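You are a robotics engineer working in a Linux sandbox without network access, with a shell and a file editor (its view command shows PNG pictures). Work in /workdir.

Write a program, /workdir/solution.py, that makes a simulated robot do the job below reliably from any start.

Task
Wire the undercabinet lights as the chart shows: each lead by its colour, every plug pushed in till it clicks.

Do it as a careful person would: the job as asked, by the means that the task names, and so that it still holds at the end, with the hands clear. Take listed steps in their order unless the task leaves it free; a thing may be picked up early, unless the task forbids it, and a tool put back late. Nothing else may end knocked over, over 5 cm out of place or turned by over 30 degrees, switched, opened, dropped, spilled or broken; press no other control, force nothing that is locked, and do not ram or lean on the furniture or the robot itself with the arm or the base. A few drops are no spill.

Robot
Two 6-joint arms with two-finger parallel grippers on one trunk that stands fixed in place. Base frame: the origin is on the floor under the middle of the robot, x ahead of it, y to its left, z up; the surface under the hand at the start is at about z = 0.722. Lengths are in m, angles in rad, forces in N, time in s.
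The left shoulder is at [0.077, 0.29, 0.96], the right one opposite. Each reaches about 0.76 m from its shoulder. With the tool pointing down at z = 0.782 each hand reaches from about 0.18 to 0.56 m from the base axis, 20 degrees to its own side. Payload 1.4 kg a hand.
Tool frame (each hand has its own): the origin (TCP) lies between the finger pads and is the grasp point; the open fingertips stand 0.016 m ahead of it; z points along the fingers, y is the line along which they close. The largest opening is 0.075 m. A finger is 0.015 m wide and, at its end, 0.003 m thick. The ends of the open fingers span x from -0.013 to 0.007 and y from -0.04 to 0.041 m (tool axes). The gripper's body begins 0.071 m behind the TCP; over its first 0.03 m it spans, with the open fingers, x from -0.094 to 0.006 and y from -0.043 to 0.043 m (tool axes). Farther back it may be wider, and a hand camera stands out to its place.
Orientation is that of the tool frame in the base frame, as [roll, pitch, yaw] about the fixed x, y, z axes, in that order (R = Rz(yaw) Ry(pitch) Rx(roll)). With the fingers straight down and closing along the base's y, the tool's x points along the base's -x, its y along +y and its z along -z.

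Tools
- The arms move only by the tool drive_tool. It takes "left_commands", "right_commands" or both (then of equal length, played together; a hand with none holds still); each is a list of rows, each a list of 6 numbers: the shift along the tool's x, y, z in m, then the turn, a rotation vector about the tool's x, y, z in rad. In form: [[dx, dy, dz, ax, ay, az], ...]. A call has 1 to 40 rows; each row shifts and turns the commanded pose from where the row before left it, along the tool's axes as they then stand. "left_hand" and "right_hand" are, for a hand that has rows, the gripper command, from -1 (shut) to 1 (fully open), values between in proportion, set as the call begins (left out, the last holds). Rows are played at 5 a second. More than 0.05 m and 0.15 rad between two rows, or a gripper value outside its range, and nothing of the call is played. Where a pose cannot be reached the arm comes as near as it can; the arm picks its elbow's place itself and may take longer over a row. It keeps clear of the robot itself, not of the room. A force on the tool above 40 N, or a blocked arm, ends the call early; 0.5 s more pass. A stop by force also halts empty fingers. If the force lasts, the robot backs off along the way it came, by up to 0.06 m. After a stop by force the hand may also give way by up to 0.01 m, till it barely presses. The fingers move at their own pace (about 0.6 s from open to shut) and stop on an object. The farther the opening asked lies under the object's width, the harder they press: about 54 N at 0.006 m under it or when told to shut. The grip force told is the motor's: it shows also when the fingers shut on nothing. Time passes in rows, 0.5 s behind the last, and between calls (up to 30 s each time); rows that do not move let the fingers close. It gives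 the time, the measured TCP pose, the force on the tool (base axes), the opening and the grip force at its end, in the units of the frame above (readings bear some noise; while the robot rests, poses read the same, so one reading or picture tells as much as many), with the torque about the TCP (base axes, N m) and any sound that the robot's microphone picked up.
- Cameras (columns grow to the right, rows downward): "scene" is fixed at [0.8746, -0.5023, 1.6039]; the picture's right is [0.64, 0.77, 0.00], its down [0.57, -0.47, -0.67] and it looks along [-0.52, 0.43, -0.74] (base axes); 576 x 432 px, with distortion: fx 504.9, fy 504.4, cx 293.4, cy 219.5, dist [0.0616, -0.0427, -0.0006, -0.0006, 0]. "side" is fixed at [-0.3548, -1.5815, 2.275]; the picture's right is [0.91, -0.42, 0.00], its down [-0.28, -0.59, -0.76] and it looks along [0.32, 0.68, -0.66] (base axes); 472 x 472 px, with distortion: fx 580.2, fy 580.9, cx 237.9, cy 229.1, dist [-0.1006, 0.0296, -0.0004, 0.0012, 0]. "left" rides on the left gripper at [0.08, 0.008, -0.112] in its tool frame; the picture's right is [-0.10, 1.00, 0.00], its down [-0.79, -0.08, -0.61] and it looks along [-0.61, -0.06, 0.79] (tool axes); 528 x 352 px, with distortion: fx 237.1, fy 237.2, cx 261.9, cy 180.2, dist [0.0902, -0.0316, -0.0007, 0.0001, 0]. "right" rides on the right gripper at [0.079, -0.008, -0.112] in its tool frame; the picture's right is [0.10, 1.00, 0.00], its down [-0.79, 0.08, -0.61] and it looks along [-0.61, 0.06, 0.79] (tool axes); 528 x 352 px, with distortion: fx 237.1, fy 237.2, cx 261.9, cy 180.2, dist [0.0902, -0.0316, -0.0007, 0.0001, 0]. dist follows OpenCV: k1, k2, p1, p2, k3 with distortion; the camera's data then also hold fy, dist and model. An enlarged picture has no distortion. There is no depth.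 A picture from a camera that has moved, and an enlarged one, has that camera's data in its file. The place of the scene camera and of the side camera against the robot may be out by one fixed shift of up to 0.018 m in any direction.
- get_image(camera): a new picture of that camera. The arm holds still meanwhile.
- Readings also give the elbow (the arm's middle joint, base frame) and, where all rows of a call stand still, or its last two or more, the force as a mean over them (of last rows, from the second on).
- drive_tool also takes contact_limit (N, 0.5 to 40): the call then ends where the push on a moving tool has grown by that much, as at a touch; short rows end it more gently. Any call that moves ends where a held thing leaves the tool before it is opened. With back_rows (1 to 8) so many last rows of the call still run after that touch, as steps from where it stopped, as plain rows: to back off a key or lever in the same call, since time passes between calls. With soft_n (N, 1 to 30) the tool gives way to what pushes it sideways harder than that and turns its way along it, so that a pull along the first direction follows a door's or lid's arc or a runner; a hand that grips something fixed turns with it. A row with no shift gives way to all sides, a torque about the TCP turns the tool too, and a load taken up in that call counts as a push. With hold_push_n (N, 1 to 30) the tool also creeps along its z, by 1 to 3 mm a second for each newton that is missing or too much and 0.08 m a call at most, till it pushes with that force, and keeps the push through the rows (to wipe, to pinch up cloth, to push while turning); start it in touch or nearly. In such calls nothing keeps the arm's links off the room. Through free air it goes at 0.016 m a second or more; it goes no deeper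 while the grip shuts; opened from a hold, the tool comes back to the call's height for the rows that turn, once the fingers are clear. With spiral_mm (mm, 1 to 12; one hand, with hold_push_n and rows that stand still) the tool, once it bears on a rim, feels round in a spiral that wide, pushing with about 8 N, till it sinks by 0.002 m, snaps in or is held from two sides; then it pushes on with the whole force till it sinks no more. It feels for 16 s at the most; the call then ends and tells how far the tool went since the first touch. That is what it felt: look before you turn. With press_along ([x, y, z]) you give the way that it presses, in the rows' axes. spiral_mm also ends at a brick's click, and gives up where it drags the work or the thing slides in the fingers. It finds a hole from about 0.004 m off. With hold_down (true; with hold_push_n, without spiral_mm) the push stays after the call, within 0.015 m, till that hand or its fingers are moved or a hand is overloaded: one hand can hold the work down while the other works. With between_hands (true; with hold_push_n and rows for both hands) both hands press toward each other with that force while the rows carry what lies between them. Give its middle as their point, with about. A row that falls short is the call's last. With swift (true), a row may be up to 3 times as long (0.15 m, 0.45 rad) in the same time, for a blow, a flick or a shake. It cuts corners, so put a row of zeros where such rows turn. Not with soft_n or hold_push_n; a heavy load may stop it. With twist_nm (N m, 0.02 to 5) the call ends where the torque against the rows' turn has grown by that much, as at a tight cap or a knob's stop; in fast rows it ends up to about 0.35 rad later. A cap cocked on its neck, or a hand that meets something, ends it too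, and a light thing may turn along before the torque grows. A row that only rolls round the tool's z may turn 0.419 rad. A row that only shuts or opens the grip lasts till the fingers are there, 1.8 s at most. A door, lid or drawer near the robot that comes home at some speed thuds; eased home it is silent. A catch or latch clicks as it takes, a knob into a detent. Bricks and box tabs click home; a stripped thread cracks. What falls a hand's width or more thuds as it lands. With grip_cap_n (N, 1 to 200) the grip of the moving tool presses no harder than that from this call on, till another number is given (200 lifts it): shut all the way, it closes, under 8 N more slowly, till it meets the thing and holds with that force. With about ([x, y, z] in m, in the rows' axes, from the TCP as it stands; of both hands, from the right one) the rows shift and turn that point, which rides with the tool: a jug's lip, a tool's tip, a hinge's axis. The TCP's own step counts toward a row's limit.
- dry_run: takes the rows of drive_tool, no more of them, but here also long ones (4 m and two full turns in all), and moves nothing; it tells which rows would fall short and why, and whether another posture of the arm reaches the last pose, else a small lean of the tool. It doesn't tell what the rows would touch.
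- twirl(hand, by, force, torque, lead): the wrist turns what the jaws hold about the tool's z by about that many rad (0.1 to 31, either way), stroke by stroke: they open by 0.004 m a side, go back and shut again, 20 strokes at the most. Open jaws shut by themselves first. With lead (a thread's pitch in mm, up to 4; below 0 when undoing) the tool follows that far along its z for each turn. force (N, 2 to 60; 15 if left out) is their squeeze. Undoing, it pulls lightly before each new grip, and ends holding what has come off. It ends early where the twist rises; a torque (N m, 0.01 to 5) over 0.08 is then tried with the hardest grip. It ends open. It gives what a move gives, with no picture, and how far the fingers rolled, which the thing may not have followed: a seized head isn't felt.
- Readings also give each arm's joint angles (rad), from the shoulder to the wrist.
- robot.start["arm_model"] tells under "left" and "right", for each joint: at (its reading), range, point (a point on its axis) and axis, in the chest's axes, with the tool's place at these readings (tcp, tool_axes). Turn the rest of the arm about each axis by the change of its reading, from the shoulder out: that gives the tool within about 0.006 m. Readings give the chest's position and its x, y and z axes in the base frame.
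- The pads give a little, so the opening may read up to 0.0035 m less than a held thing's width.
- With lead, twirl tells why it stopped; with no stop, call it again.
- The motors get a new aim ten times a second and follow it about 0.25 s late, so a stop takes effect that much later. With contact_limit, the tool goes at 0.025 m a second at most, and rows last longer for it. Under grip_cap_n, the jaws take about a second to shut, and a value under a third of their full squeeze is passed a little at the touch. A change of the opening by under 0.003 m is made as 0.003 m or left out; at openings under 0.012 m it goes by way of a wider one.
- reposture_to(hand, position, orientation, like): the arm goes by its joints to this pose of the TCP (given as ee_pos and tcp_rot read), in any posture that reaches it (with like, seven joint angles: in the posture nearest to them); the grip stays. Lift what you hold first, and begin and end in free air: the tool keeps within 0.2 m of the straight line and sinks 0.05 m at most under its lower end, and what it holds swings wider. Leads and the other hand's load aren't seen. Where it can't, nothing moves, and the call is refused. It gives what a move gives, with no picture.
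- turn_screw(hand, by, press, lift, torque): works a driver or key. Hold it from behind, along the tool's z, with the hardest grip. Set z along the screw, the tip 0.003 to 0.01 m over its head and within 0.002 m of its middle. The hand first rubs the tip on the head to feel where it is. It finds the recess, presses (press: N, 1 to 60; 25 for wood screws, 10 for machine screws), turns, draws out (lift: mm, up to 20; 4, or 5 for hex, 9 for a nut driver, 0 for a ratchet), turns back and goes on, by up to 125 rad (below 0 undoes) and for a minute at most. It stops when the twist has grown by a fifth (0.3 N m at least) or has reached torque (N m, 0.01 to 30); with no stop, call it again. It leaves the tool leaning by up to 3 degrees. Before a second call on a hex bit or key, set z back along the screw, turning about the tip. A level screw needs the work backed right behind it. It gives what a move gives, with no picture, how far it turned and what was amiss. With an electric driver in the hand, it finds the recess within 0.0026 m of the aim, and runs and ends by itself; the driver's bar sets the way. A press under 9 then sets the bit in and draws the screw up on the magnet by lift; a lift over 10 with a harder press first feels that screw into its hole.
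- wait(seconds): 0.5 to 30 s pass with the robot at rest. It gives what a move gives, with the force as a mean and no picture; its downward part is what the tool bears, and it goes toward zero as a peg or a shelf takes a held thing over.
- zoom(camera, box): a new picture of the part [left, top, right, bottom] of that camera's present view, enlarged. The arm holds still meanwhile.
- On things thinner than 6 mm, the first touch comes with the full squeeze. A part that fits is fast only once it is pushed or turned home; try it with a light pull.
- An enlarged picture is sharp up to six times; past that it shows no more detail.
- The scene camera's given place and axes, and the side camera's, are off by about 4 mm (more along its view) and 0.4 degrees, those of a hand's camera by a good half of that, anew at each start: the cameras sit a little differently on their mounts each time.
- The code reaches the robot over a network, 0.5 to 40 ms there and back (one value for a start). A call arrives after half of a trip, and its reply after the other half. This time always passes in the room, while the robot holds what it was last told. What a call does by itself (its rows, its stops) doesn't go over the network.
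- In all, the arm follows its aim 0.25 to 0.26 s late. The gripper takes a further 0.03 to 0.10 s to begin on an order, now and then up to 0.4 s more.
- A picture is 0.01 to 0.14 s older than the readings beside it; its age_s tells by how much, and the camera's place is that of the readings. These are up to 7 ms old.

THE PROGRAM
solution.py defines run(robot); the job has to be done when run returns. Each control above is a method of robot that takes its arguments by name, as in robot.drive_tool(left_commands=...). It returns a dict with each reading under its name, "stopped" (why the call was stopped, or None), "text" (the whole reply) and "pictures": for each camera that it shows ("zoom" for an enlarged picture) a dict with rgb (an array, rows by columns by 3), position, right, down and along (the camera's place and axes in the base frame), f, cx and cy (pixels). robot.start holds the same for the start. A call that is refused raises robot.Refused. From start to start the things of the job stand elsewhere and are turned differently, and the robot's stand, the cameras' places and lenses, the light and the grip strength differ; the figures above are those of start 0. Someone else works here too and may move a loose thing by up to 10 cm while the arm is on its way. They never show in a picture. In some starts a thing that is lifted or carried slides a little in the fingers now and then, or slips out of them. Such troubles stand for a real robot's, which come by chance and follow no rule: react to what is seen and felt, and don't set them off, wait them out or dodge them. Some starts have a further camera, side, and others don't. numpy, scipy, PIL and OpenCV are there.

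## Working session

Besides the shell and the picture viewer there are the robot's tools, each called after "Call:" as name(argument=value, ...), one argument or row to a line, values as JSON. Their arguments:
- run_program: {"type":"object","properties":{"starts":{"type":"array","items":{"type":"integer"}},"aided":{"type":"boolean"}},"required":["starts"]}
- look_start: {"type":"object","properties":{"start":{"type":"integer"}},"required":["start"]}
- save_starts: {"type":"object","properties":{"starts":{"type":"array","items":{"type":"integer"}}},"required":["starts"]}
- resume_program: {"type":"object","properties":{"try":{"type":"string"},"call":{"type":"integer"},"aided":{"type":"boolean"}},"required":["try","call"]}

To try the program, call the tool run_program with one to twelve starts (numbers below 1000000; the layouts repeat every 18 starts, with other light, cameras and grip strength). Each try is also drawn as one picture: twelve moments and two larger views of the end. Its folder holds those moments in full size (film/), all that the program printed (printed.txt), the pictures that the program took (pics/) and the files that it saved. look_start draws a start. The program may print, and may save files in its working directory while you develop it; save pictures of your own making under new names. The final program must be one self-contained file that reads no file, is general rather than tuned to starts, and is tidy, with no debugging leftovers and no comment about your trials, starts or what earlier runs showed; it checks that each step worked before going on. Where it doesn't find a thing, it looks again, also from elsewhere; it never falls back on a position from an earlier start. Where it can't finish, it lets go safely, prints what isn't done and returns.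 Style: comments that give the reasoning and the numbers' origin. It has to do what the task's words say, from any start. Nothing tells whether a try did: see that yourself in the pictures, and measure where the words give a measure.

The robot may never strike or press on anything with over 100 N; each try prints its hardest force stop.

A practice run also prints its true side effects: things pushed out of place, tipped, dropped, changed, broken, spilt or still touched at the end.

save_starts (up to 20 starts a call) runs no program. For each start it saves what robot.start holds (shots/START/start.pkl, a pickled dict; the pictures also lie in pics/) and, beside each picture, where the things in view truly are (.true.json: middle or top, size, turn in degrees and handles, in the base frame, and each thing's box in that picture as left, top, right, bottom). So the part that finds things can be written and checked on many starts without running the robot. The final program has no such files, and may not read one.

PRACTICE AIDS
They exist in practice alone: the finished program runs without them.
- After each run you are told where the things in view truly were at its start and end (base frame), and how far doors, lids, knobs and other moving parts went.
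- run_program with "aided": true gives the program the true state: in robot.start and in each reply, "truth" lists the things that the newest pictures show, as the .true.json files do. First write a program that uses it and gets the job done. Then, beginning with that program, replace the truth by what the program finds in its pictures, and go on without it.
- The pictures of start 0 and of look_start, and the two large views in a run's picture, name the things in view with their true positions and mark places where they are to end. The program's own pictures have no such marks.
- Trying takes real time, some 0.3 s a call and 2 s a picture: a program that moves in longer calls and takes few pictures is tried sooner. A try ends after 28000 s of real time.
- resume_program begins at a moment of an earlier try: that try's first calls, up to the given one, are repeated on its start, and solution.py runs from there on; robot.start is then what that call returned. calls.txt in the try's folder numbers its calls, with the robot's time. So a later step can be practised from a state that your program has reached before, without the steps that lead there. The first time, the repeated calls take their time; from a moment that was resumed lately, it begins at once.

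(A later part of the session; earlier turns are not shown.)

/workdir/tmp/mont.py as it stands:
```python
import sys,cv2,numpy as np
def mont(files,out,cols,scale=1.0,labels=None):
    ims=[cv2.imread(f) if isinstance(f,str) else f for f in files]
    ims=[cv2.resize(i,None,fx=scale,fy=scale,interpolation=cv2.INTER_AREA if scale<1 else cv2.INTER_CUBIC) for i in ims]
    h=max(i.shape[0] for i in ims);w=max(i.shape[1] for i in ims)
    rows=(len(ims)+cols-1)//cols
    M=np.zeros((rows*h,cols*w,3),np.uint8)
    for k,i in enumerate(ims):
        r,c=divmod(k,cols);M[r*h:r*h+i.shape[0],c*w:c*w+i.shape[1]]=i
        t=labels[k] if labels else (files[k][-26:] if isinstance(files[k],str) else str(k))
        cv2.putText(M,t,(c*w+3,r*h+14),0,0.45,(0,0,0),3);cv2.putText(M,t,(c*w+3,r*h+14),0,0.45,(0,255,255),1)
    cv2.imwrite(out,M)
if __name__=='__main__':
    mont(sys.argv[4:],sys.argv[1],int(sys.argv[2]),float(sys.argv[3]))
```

```bash
cd /workdir; grep -v -E '\] (learn [0-9]|push|inhand|touch|gate |hole)' runs/015_start0/log.txt | sed 's/array//g; s/  */ /g' | cut -c1-230 | head -130
```

```text
[0] board [424.4 -1.5 722. 2. 0. 0. ]
[5] mount [-3.5 2.1 3.4 0. 0. 0. ]
[19] SURVEY green [-170. -260. -157.5] [-156. -300. -157.5] [1.08, 1.07, 0.98, 0.96] truth [-175. -250. 7. -68. 90.] [-161. -290. 7. -68. 90.]
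[21] spot green [-156. -300. -157.5] [-154.4 -299.2 6.6 -158. 0.1 0.6] 122 0.86 truth [-175. -250. 7. -68. 90.] [-161. -290. 7. -68. 90.]
[24] closed 0.0129 [ 0.6 -0.7 0.1 -0.2 -0.1 -0.2] [-2.2 1.4 3. ]
[24] landing [-110. -40. 6.9 108.7 0. 0. ]
[27] hang [ -79.1 -179.8 436.4 -71.2 -0.6 42.2] [ -17. -158. 34. 35. 52.] [ -69. -170. 432. -161. 84.]
[38] SURVEY green [ -32. -156. 60.] [430. 194. 0.] [436. 24. 165.] [0.86, 0.89, 1.08, 1.01, 0.95, 0.92] truth [ -33. -151. 7. 150. 90.] [-103. -33. 10. -169. 90.]
[38] TROUBLE no grip reaches a green plug
[49] SURVEY green [-106. -40. 97.5] [ -32. -156. 60.] [0.83, 0.94, 1.07, 0.94, 0.93, 0.86, 1.14, 1.07] truth [ -33. -151. 7. 150. 90.] [-103. -33. 10. -169. 90.]
[51] spot green [-106. -40. 97.5] [-107.7 -33.4 7.1 96.9 -1.8 -2. ] 36 0.24 truth [ -33. -151. 7. 150. 90.] [-103. -33. 10. -169. 90.]
[51] TROUBLE the green plug doesn't lie as it was seen
[60] SURVEY green [ -32. -156. 60.] [436. 22. 165.] [432. 194. -7.5] [0.83, 0.9, 1.08, 0.99, 0.95, 0.84] truth [ -33. -151. 7. 150. 90.] [-103. -33. 10. -169. 90.]
[60] TROUBLE no grip reaches a green plug
[69] SURVEY green [ -32. -156. 60.] [432. 196. 0.] [0.82, 0.88, 1.04, 0.95, 0.93, 0.85] truth [ -33. -151. 7. 150. 90.] [-103. -33. 10. -169. 90.]
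[69] TROUBLE no grip reaches a green plug
[78] SURVEY green [ -32. -156. 60.] [430. 192. -7.5] [436. 22. 165.] [0.87, 0.89, 1.08, 0.98, 0.96, 0.91] truth [ -33. -151. 7. 150. 90.] [-103. -33. 10. -169. 90.]
[78] TROUBLE no grip reaches a green plug
[85] SURVEY yellow [-192. -408. 165.] [-206. -446. 157.5] [1.12, 1.0, 1.19, 1.12, 0.81] truth [-202. -397. 7. -109. 90.] [-217. -436. 7. -109. 90.]
[87] spot yellow [-206. -446. 157.5] [-206.7 -449.2 7.1 161.1 1. 0.8] 113 0.78 truth [-202. -397. 7. -109. 90.] [-217. -436. 7. -109. 90.]
[91] closed 0.0129 [ 0.1 0.3 -0.1 0.1 -0. 0.4] [ 3.3 -1.4 -0.1]
[91] landing [-110. -280. 6.9 67.1 0. 0. ]
[94] hang [ -77.5 -415.9 436.3 -111.2 1.5 42.3] [ -35. -472. 23. -5. 14.] [ -76. -415. 432. 159. 76.]
[103] SURVEY yellow [-110. -284. 105.] [ -42. -486. -37.5] [1.08, 1.06, 1.15] truth [ -55. -480. 7. -126. 90.] [-115. -276. 8. 17. 90.]
[105] spot yellow [-110. -284. 105.] [-110.7 -280.2 7.6 105.8 -0.8 -4.5] 100 0.67 truth [ -55. -480. 7. -126. 90.] [-115. -276. 8. 17. 90.]
[109] closed 0.0132 [-0.3 -0.1 0.5 0.1 0.1 -0.4] [-2.3 0.7 0.9]
[119] gate2 [-28.1 0.3 -0.6 0.1 0.1 0.2] [-6.5 -4.3 1. ] 
[125] depth [-19.6 0.4 0.6 0. 0.2 0.4]
[134] SEATED DIMMER A 18 [-14.1 0.2 0.3 -0.1 -0. 0.6]
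[138] check DIMMER A [ 0.2 0.1 0.4 -1.2 -0.6 -0. ] 0.61
[142] SURVEY yellow [ -72. -292. -52.5] [1.1, 1.13] truth [ -76. -287. 7. 35. 90.] [-7. 28. 36. 42. 90.]
[144] spot yellow [ -72. -292. -52.5] [ -70.9 -294.5 6.3 -54.9 -0.7 0.6] 118 0.79 truth [ -76. -287. 7. 35. 90.] [-7. 28. 36. 42. 90.]
[149] closed 0.0129 [ 0. -0.5 0.4 -0.1 -0.1 -0.3] [-1.1 0.1 5.3]
[159] gate2 [-30. 0.7 0. 0.1 0.2 0.3] [-4.7 -1.7 2.1] 
[165] depth [-26. 1.5 -2.4 0.3 0. 0.1]
[178] gate2 [-29.9 -0.5 -0.2 -0.1 0.1 0.1] [-3.7 0. 2.5] 
[184] depth [-23.3 0.2 -0.8 0.1 0.2 0.1]
[197] gate2 [-29.9 -0.9 -0. -0.2 0.1 -0.1] [-3.3 0.1 1.7] 
[203] depth [-24.2 0.6 -0.3 0.3 0.3 0.3]
[216] gate2 [-30.1 -0.1 -0.3 0.2 0.3 0.2] [-4.6 -0. 2. ] 
[222] depth [-23.5 0.6 -0.2 -0. 0.2 0.1]
[226] TROUBLE the yellow plug doesn't go into BAR
[233] SURVEY yellow [ -60. -234. -52.5] [1.15, 1.19] truth [ -62. -227. 7. 39. 90.] [-7. 28. 36. 90. 90.]
[235] spot yellow [ -60. -234. -52.5] [ -58.9 -235.3 7.1 -51.3 -0.5 -1.1] 117 0.78 truth [ -62. -227. 7. 39. 90.] [-7. 28. 36. 90. 90.]
[240] closed 0.0129 [-0. -0.3 0.4 -0.2 0.1 0.1] [-2. -1. 4.2]
[250] gate2 [-29.8 -0.1 0.6 -0.1 0. 0.1] [-4.1 -0.2 2.6] 
[256] depth [-24.7 0.2 -0.1 -0.2 0.7 0.1]
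[269] gate2 [-29.2 -1.1 0.6 -0.2 0.1 0. ] [-3.1 -0.4 2.4] 
[275] depth [-25.7 0.2 -1.5 -0. 0.3 0.2]
[288] gate2 [-27.5 0.3 0.2 0. -0.3 0.1] [-4.4 0.4 2. ] 
[294] depth [-23.8 0.4 -0.4 0.1 0.2 0.1]
[307] gate2 [-29.9 -0.4 0.1 -0.2 -0.1 -0.1] [-4.7 -0.4 0.9] 
[313] depth [-24.8 -0.3 -0.5 -0.1 0.4 0.1]
[317] TROUBLE the yellow plug doesn't go into BAR
[324] SURVEY yellow [ -60. -234. -52.5] [1.15, 1.18] truth [ -61. -228. 7. 40. 90.] [-7. 28. 36. 90. 90.]
[326] spot yellow [ -60. -234. -52.5] [ -57.9 -234.2 7. -50.8 -0.2 -0.7] 114 0.76 truth [ -61. -228. 7. 40. 90.] [-7. 28. 36. 90. 90.]
[335] closed 0.0132 [ 1.9 0.2 -0.1 0.1 -0.5 0.1] [-3.6 -1.4 1.7]
[345] gate2 [-27.2 1.2 0.3 -0.2 -0.2 0.1] [-3.9 -0.7 1. ] 
[351] depth [-24.5 -0. -0.3 0.1 -0.2 -0.2]
[364] gate2 [-28.9 -1.2 -0.8 -0.4 0.1 -0.1] [-3.8 -0.3 2. ] 
[370] depth [-24.6 -0.3 -0.1 0.3 0.5 0.2]
[383] gate2 [-29.2 -0.7 0.1 -0.3 0. 0.1] [-4.4 -0.2 1.8] 
[389] depth [-25.1 0. -0.6 0. 0.3 0.1]
[402] gate2 [-27.8 -1. -1.2 -0.3 0.3 -0.1] [-5. -0.5 1.8] 
[408] depth [-24.6 -0.4 -0.5 -0.2 -0.5 0.3]
[412] TROUBLE the yellow plug doesn't go into BAR
[419] SURVEY yellow [ -52. -226. -45.] [1.15, 1.18] truth [ -53. -220. 7. 43. 89.] [-7. 28. 36. 91. 90.]
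[421] spot yellow [ -52. -226. -45.] [ -50.8 -226.1 6.9 -46.3 -0. 0.7] 96 0.64 truth [ -53. -220. 7. 43. 89.] [-7. 28. 36. 91. 90.]
[425] closed 0.0129 [ 1.1 -0.9 1.1 -0.2 0.1 -0. ] [-0.3 0.6 3. ]
[435] gate2 [-29.4 0.3 -0.1 0.1 0.1 -0. ] [-4.4 -0.3 1.9] 
[441] depth [-24.2 0.8 -0.1 -0.3 0.1 0.2]
[454] gate2 [-28.3 -1. 0.2 -0.3 0. 0.1] [-3.9 -0.9 1.4] 
[460] depth [-24.7 -0.4 -0.4 0.1 0.2 0.1]
[473] gate2 [-29. -0.8 -0.2 -0.2 0.2 0.2] [-2.5 -0.8 0.2] 
[479] depth [-19.2 0.4 0.6 0.2 0.4 0. ]
[486] SEATED BAR 14 [-14.9 0.2 0.7 -0.2 0.5 0.4]
[490] check BAR [ 0.2 0.5 0.5 -0.9 -0.3 -0.3] 0.67
[495] mount [ 1. -1.3 -5.1 0. 0. 0. ]
[509] SURVEY blue [-180. 336. -157.5] [-194. 376. -157.5] [1.04, 1.01, 1.06, 1.04] truth [-177. 389. 7. -70. 90.] [-164. 349. 7. -70. 90.]
[511] spot blue [-194. 376. -157.5] [-191.8 376.7 8. -160.2 1.4 -0.1] 146 0.96 truth [-177. 389. 7. -70. 90.] [-164. 349. 7. -70. 90.]
[518] closed 0.0129 [ 0.2 0.3 0.7 0. 0. -0.2] [2.9 1.2 3.3]
[518] landing [-110. 70. 6.9 -111. 0. 0. ]
[521] hang [-79.6 209. 434.3 67.4 1.7 -42.1] [-60. 212. 429. -23. 69.] [-28. 253. 23. 148. 10.]
[530] SURVEY blue [-48. 260. 45.] [-102. 70. -97.5] [1.0, 0.99, 1.03, 1.02] truth [ -96. 79. 9. -111. 100.] [-33. 267. 7. -42. 90.]
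[532] spot blue [-102. 70. -97.5] [-106.7 66.2 8.7 -111.4 -11.6 -0.7] 136 0.93 truth [ -96. 79. 9. -111. 100.] [-33. 267. 7. -42. 90.]
[540] closed 0.0132 [ 1.9 -1.7 0.1 -0.3 -0.2 0.2] [-1.4 2.2 5.3]
[550] gate2 [-29.3 -0.4 0.1 -0. 0.1 -0.3] [-4.8 4.4 1.4] 
[556] depth [-23. -0.2 -0.3 0.1 0.3 -0.2]
[563] SEATED DIMMER B 14 [-16.2 0. 1.1 0.4 0.2 -1.2]
[567] check DIMMER B [-1.3 0.4 0.4 2.4 -1. -0.1] 0.77
[571] SURVEY blue [ -38. 244. -150.] [1.06, 1.09] truth [-11. -18. 36. 0. 90.] [-25. 249. 7. 147. 90.]
[571] TROUBLE no grip reaches a blue plug
[578] SURVEY blue [-38. 242. 52.5] [1.08, 1.1] truth [-11. -18. 36. 0. 90.] [-25. 249. 7. 147. 90.]
[578] TROUBLE no grip reaches a blue plug
[585] SURVEY blue [-38. 242. 52.5] [1.09, 1.1] truth [-11. -18. 36. 0. 90.] [-25. 249. 7. 147. 90.]
[585] TROUBLE no grip reaches a blue plug
[592] SURVEY blue [ -36. 244. -157.5] [1.08, 1.09] truth [-11. -18. 36. 0. 90.] [-25. 249. 7. 147. 90.]
[592] TROUBLE no grip reaches a blue plug
[599] SURVEY red [-46. 448. 150.] [-20. 484. 142.5] [1.11, 1.1] truth [ 3. 490. 7. -126. 90.] [ -23. 457. 7. -126. 90.]
[601] spot red [-20. 484. 142.5] [-19.3 483.1 6.8 143.4 -0.8 -0.1] 135 0.95 truth [ 3. 490. 7. -126. 90.] [ -23. 457. 7. -126. 90.]
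[604] closed 0.0129 [-0.3 0.7 0.1 0.1 0.2 -0.1] [-5. -2.3 4.3]
[604] landing [-110. 100. 6.9 -107.3 0. 0. ]
[607] hang [-77.2 239.2 434.3 71.1 2.9 -42. ] [-59. 243. 429. -20. 81.] [-14. 218. 33. 76. 18.]
[616] SURVEY red [-32. 230. -67.5] [-106. 100. -75.] [0.99, 0.92, 1.15] truth [-99. 110. 11. 20. 74.] [-20. 236. 7. 16. 90.]
[618] spot red [-106. 100. -75.] [-108.4 93.9 7.1 -69.3 13.6 3.7] 90 0.63 truth [-99. 110. 11. 20. 74.] [-20. 236. 7. 16. 90.]
[623] closed 0.0129 [ 1.5 -0.1 0.4 0.1 -0.3 0.1] [ 1.2 -0.9 2.9]
[633] gate2 [-28.1 -0.7 1.4 -0. -0.6 0.1] [-3.6 2.2 3.2] 
[639] depth [-18.8 -0.5 0.4 0.7 -0.2 0.2]
[646] SEATED DIMMER IN 14 [-14.3 -0.3 0.6 0.9 -0.3 -0.3]
[650] check DIMMER IN [-0.8 0.1 0.8 0.9 -0.2 -0.1] 0.93
[654] SURVEY red [-42. 224. 7.5] [1.08] truth [-6. 74. 36. 90. 90.] [-30. 230. 7. 99. 90.]
[656] spot red [-42. 224. 7.5] [-42.6 223. 6.7 8.2 -1.6 -2.3] 128 0.85 truth [-6. 74. 36. 90. 90.] [-30. 230. 7. 99. 90.]
[660] closed 0.0129 [ 1.3 -0.3 -0.2 -0.1 -0.3 0.1] [ 0.1 -1. 3.5]
[670] gate2 [-29.7 0.5 -0.6 -0. 0.2 0.1] [-4. 0.2 2.8] 
[676] depth [-23.8 0. -0.6 -0. 0.4 -0.5]
[689] gate2 [-30.8 0.9 -0.4 -0.1 0.3 0. ] [-4.5 0.2 2. ] 
[695] depth [-23.6 -0.2 -1. -0. -0.2 -0. ]
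[708] gate2 [-28.5 0.1 0. 0.2 -0.1 -0.1] [-3.6 0.8 1.6] 
[714] depth [-23.1 -0.1 -0.5 -0. 0.2 0.2]
[727] gate2 [-29.2 0.9 -0.7 0.1 0. 0.1] [-4.2 1.2 2.3] 
[733] depth [-23.4 -0.1 -0.2 0. 0.5 -0. ]
[737] TROUBLE the red plug doesn't go into DRIVER OUT
[744] SURVEY red [-50. 246. 15.] [0.94, 1.0] truth [-6. 74. 36. 90. 90.] [-37. 252. 7. 108. 90.]
[746] spot red [-50. 246. 15.] [-50.4 247. 6.7 17.5 -1.4 -4.3] 124 0.82 truth [-6. 74. 36. 90. 90.] [-37. 252. 7. 108. 90.]
[753] closed 0.0132 [ 2.7 0.8 0.6 0.1 -0.4 0.2] [-3.8 -0.2 2.1]
[763] gate2 [-29.1 1.4 -0.5 0.2 0.1 -0.1] [-3. 0.3 1.1] 
[769] depth [-22.4 -0.3 -0.6 -0.1 0.1 0.3]
[776] STOPPED stops so far: 1 / stopped in row 1 (left hand): the arm was blocked; the commanded pose is now the measured one
[786] gate2 [-27.4 -0.1 -0.3 0.1 -0.1 -0.3] [-4.9 0.4 1.8] stops so far: 1
[792] depth [-24.1 -0.8 -0.2 0. 0.1 -0. ]
```

View /workdir/runs/015_start0/film.png

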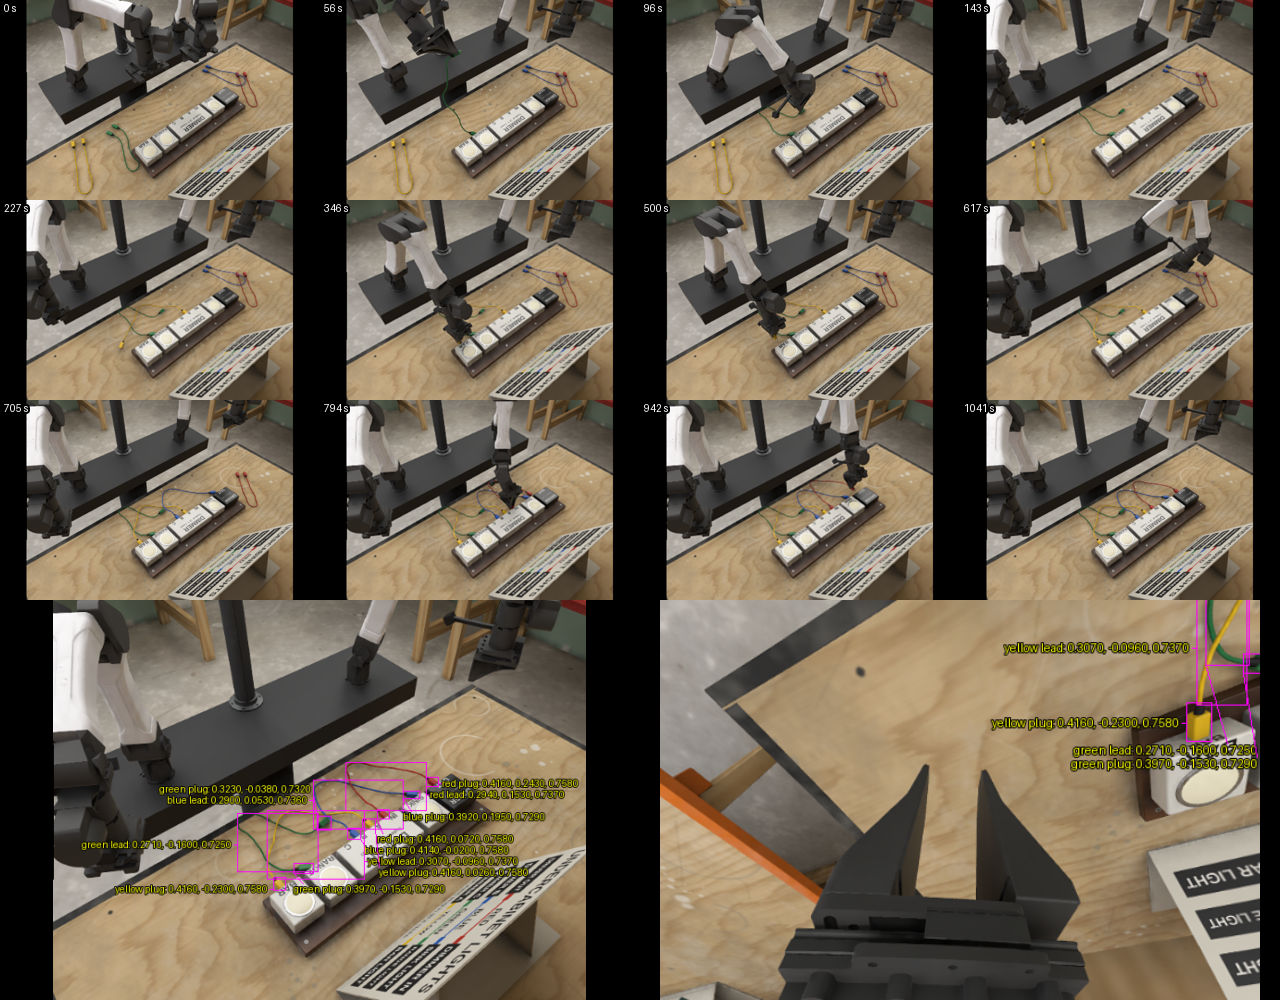

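```bash
cd /workdir && f=runs/015_start0/log.txt; grep -E '\] (hole|inhand)' $f | sed 's/  */ /g' | paste - - | cut -c1-150 | head -40; awk -F'[][]' '($2>=115&&$2<=136)||($2>=548&&$2<=567)||($2>=768&&$2<=778)' $f | grep -v learn | sed 's/  */ /g'; grep -E 'heard' $f | sed 's/  */ /g' | cut -c1-150; tail -8 $f | cut -c1-200; cd runs/015_start0; python3 ../../tmp/mont.py ../../tmp/m1.png 2 1.0 v051_spot.jpg v567_check.jpg v618_spot.jpg $(ls v03*survey.jpg | head -1)
```

```text
[115] inhand [ 0.5 0.7 -0.4 -0.1 -1.3 -0.4] 62 0.72	[115] hole DIMMER A 0 [-0. 0.17 0.01] 0.6875
[155] inhand [ 1.2 0.3 -1.3 -0. 0.2 0.7] 60 0.7	[155] hole BAR 0 [-0. 0.27 0.13] 0.8125
[174] inhand [-1. 0.1 1.2 -0.1 -0.5 -0.7] 63 0.73	[174] hole BAR 0 [-0. 0.26 0.1 ] 0.75
[193] inhand [ 0.7 -0.2 -0.9 0.2 0.3 0.4] 61 0.71	[193] hole BAR 0 [-0. 0.18 0.2 ] 0.75
[212] inhand [-0.3 0. 0.4 0.4 -0.2 -0.2] 60 0.7	[212] hole BAR 0 [-0. 0.23 0.14] 0.75
[246] inhand [ 1.8 0.3 -2.2 -0.3 0.1 0. ] 65 0.76	[246] hole BAR 0 [-0. 0.22 0.11] 0.71875
[265] inhand [-0.2 -0. -0.2 -0. -0.2 0. ] 63 0.73	[265] hole BAR 0 [-0. 0.31 0.04] 0.65625
[284] inhand [-0.4 0.1 0.8 -0. -0.1 -0. ] 63 0.73	[284] hole BAR 0 [-0. 0.38 0.19] 0.78125
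[303] inhand [ 0.3 -0. -0.6 -0.1 0. -0.1] 70 0.81	[303] hole BAR 0 [-0. 0.17 0.16] 0.625
[341] inhand [ 1.3 0.5 -1.9 -1. 0.7 -0.2] 62 0.72	[341] hole BAR 0 [-0. 0.25 0.12] 0.78125
[360] inhand [-0.2 -0.2 -0. 0. -0.1 0.1] 65 0.76	[360] hole BAR 0 [-0. 0.24 0.05] 0.71875
[379] inhand [ 0.3 0.1 -0.1 -0.1 -0. -0. ] 63 0.73	[379] hole BAR 0 [-0. 0.26 0.16] 0.8125
[398] inhand [-0.1 -0.1 0.2 0. -0.1 -0.1] 66 0.77	[398] hole BAR 0 [-0. 0.4 0.02] 0.71875
[431] inhand [ 0.4 0.4 -1.6 0.8 1.1 -0.2] 60 0.7	[431] hole BAR 0 [-0. 0.22 0.11] 0.8125
[450] inhand [-0. -0.2 0. -0. -0.3 0.1] 61 0.71	[450] hole BAR 0 [-0. 0.23 0.12] 0.65625
[469] inhand [-1. 0.2 1.4 -0.5 -0.5 -0.1] 56 0.65	[469] hole BAR 0 [-0. 0.22 0.13] 0.59375
[546] inhand [ 1.2 -0.3 -6. 0.7 -10. 0.6] 66 0.77	[546] hole DIMMER B 0 [-0. 0.33 0.21] 0.65625
[629] inhand [ 2.6 -0.3 -6.8 -0.1 15.1 0.5] 50 0.62	[629] hole DIMMER IN 0 [-0. 0.13 0.25] 0.65625
[666] inhand [-0.3 -0.3 -1.6 0.4 -0.6 0.1] 61 0.71	[666] hole DRIVER OUT 0 [-0. 0.3 0.13] 0.75
[685] inhand [ 0.1 0.3 0.3 -0.1 0.1 -0.1] 64 0.74	[685] hole DRIVER OUT 0 [-0. 0.33 0.16] 0.84375
[704] inhand [-0.4 -0.3 0.1 0.3 -0.3 0.7] 63 0.73	[704] hole DRIVER OUT 0 [-0. 0.36 0.15] 0.78125
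[723] inhand [ 0.2 -0.3 -0.2 0. 0. 0.1] 61 0.71	[723] hole DRIVER OUT 0 [-0. 0.25 0.12] 0.875
[759] inhand [ 0.1 -0.5 -1. 0.3 -0.6 0.4] 63 0.73	[759] hole DRIVER OUT 0 [-0. 0.26 0.15] 0.78125
[782] inhand [ 0.8 0.1 -1.6 0.1 0.3 -0.3] 68 0.79	[782] hole DRIVER OUT 0 [-0. 0.17 0.21] 0.75
[801] inhand [-0.4 -0. 0.6 -0.3 -0.2 0.5] 57 0.66	[801] hole DRIVER OUT 0 [-0. 0.38 0.17] 0.84375
[820] inhand [ 0.1 -0.1 0.2 -0. 0. 0.1] 64 0.74	[820] hole DRIVER OUT 0 [-0. 0.41 -0.17] 0.75
[856] inhand [-0.3 -0.5 -0.3 1.2 -0.6 0.6] 59 0.69	[856] hole DRIVER OUT 0 [-0. 0.32 0.22] 0.78125
[115] inhand [ 0.5 0.7 -0.4 -0.1 -1.3 -0.4] 62 0.72
[115] hole DIMMER A 0 [-0. 0.17 0.01] 0.6875
[115] gate [-44.9 0.9 -0.1 -0.5 -1.1 0.6] [-6.6 -4.3 2.9] 
[119] gate2 [-28.1 0.3 -0.6 0.1 0.1 0.2] [-6.5 -4.3 1. ] 
[120] touch [-22.2 0.5 -0.3 0.1 0.1 -0.1] [-5.8 -4.7 2.4] 
[121] push 2 [-21.1 0.2 -0. -0.1 0.2 0.1] [-8.9 -5.1 1.2] 
[122] push 4 [-19.9 -0.3 0. 0.1 0.1 -0. ] [-8.8 -2.1 2.4] 
[123] push 6 [-18.2 -0. 0.6 0.1 0.2 0.1] [-12.8 -6.2 2.3] 
[124] push 8 [-16. 0. 1.2 0.2 -0.1 0. ] [-13.3 -2.1 0.7] 
[125] depth [-19.6 0.4 0.6 0. 0.2 0.4]
[126] push 10 [-14.8 0.2 1.4 0.1 0.1 0.1] [-9.7 1.6 4. ] 
[127] push 12 [-13.4 0.3 1.6 0. 0.1 0. ] [-22.3 -6.7 2.7] 
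[128] push 14 [-12.3 0.2 1.7 0. 0.2 0. ] [-17.2 -0.8 3. ] 
[129] push 16 [-8. 0.9 2. 0.1 -0.5 -0.1] [-22. -5.9 0. ] heard: snap
[130] push 18 [-6.8 0.4 2.1 -0.1 -0.4 -0.2] [-20.7 -1.2 3.1] 
[131] push 11 [-9.9 0.8 1.8 0.3 -0.3 0.2] [-1.7 5.6 1.5] 
[132] push 4 [-11.8 0.1 1. -0.1 -0.3 0.4] [0.9 5.9 3. ] 
[133] push 0 [-13.2 -0.1 0.6 -0.1 0. 0.5] [3.2 5.4 3.2] 
[134] SEATED DIMMER A 18 [-14.1 0.2 0.3 -0.1 -0. 0.6]
[550] gate2 [-29.3 -0.4 0.1 -0. 0.1 -0.3] [-4.8 4.4 1.4] 
[551] touch [-23. 0.2 0.1 -0.1 0.4 -0.1] [-5.8 5.6 1.7] 
[552] push 2 [-22. -0.3 -0.1 0.1 0.4 -0.1] [ 1.4 -3.9 5.1] 
[553] push 4 [-21.4 0.4 0.2 0.1 0.2 0. ] [-5.3 0.3 2.4] 
[554] push 6 [-20.6 0.7 0.3 0.1 0.1 0. ] [-8.4 2.2 2.6] 
[555] push 8 [-19.6 1. 0.8 0.3 0. 0.2] [-5.1 -4.1 4.4] 
[556] depth [-23. -0.2 -0.3 0.1 0.3 -0.2]
[557] push 10 [-15.6 1.2 1.5 0.4 -0.6 0.2] [-15.1 5.9 2.5] 
[558] push 12 [-11.8 1.7 1.3 0.4 -0.8 0.3] [-17.7 6.5 3.1] heard: snap
[559] push 14 [-10.2 2.6 1.8 0.9 -0.5 -0.4] [-18.7 2. 5.3] 
[560] push 8 [-12.4 1.6 1.2 0.7 -0.3 -0.6] [-7.2 -4.4 7.3] 
[561] push 4 [-14.3 0.9 1. 0.6 -0.1 -0.8] [-11.7 6.6 5.4] 
[562] push 0 [-15.5 0.3 0.8 0.5 0.2 -0.9] [-7.2 5.3 4.6] 
[563] SEATED DIMMER B 14 [-16.2 0. 1.1 0.4 0.2 -1.2]
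[567] check DIMMER B [-1.3 0.4 0.4 2.4 -1. -0.1] 0.77
[768] push 8 [-19.6 -0.1 0.5 -0.2 0.1 0.4] [-10.5 1.1 3.9] 
[769] depth [-22.4 -0.3 -0.6 -0.1 0.1 0.3]
[770] push 10 [-18.9 0. 0.7 -0.2 -0.1 0.4] [-15.5 1.8 4. ] 
[771] push 12 [-18.4 -0. 1.1 -0.1 -0. 0.4] [-21.5 3. 5.4] 
[772] push 14 [-17.6 0.2 1.2 -0.2 -0.1 0.5] [-24.1 2.2 8.7] 
[773] push 16 [-16.9 0.6 1.5 -0.2 -0.1 0.6] [-26.9 0.9 8. ] 
[774] push 18 [-16.4 0.6 1.9 -0.2 0.1 0.7] [-28.3 -0.2 7.8] 
[775] push 20 [-15.8 0.4 1.9 -0.2 -0.1 0.7] [-29.9 1.2 11. ] 
[776] STOPPED stops so far: 1 / stopped in row 1 (left hand): the arm was blocked; the commanded pose is now the measured one
[776] push 22 [-20.9 0.2 0.4 -0.1 1.1 0.3] [-1.1 -1.3 0.6] stops so far: 1 / stopped in row 1 (left hand): the arm was blocked; the commanded pose is now the measured one
[129] push 16 [-8. 0.9 2. 0.1 -0.5 -0.1] [-22. -5.9 0. ] heard: snap
[481] push 12 [-10.8 0.7 2. 0.2 -0.4 -0.1] [-21.6 -2.8 3.2] heard: snap
[558] push 12 [-11.8 1.7 1.3 0.4 -0.8 0.3] [-17.7 6.5 3.1] heard: snap
[641] push 12 [-10.6 1.9 2. 0.7 -0.8 0.6] [-20.9 5. 4.9] heard: snap
[867] push 10 [-11.7 -0.2 1.9 -0.5 -0.7 0.5] [-15.1 1. 2. ] heard: snap / stops so far: 1
[869] push 7 [-12.   -0.2   1.3  -0.3  -0.2   0.1] [-5.9  0.8  3.7] stops so far: 1
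[870] push 3 [-13.   -0.4   1.1  -0.4  -0.1  -0.1] [-4.6  0.3  1.1] stops so far: 1
[871] push 0 [-14.   -0.5   0.4  -0.4  -0.   -0.2] [-0.1 -0.7  2.3] stops so far: 1
[872] learn 161 0.69 7.8 [-0.4 -0.4 -0.1  0.  -0.1  0. ]
[872] SEATED DRIVER OUT 12 [-14.4  -0.9   0.3  -0.4  -0.1  -0.1]
[875] learn 211 0.73 2.7 [ 0.5  1.4  0.1  0.  -0.1  0.2]
[876] check DRIVER OUT [ 0.4 -0.1  0.2  6.2 -0.3  1.2] 0.72
[877] END ['BAR', 'DIMMER A', 'DIMMER B', 'DIMMER IN', 'DRIVER OUT'] [877]
```

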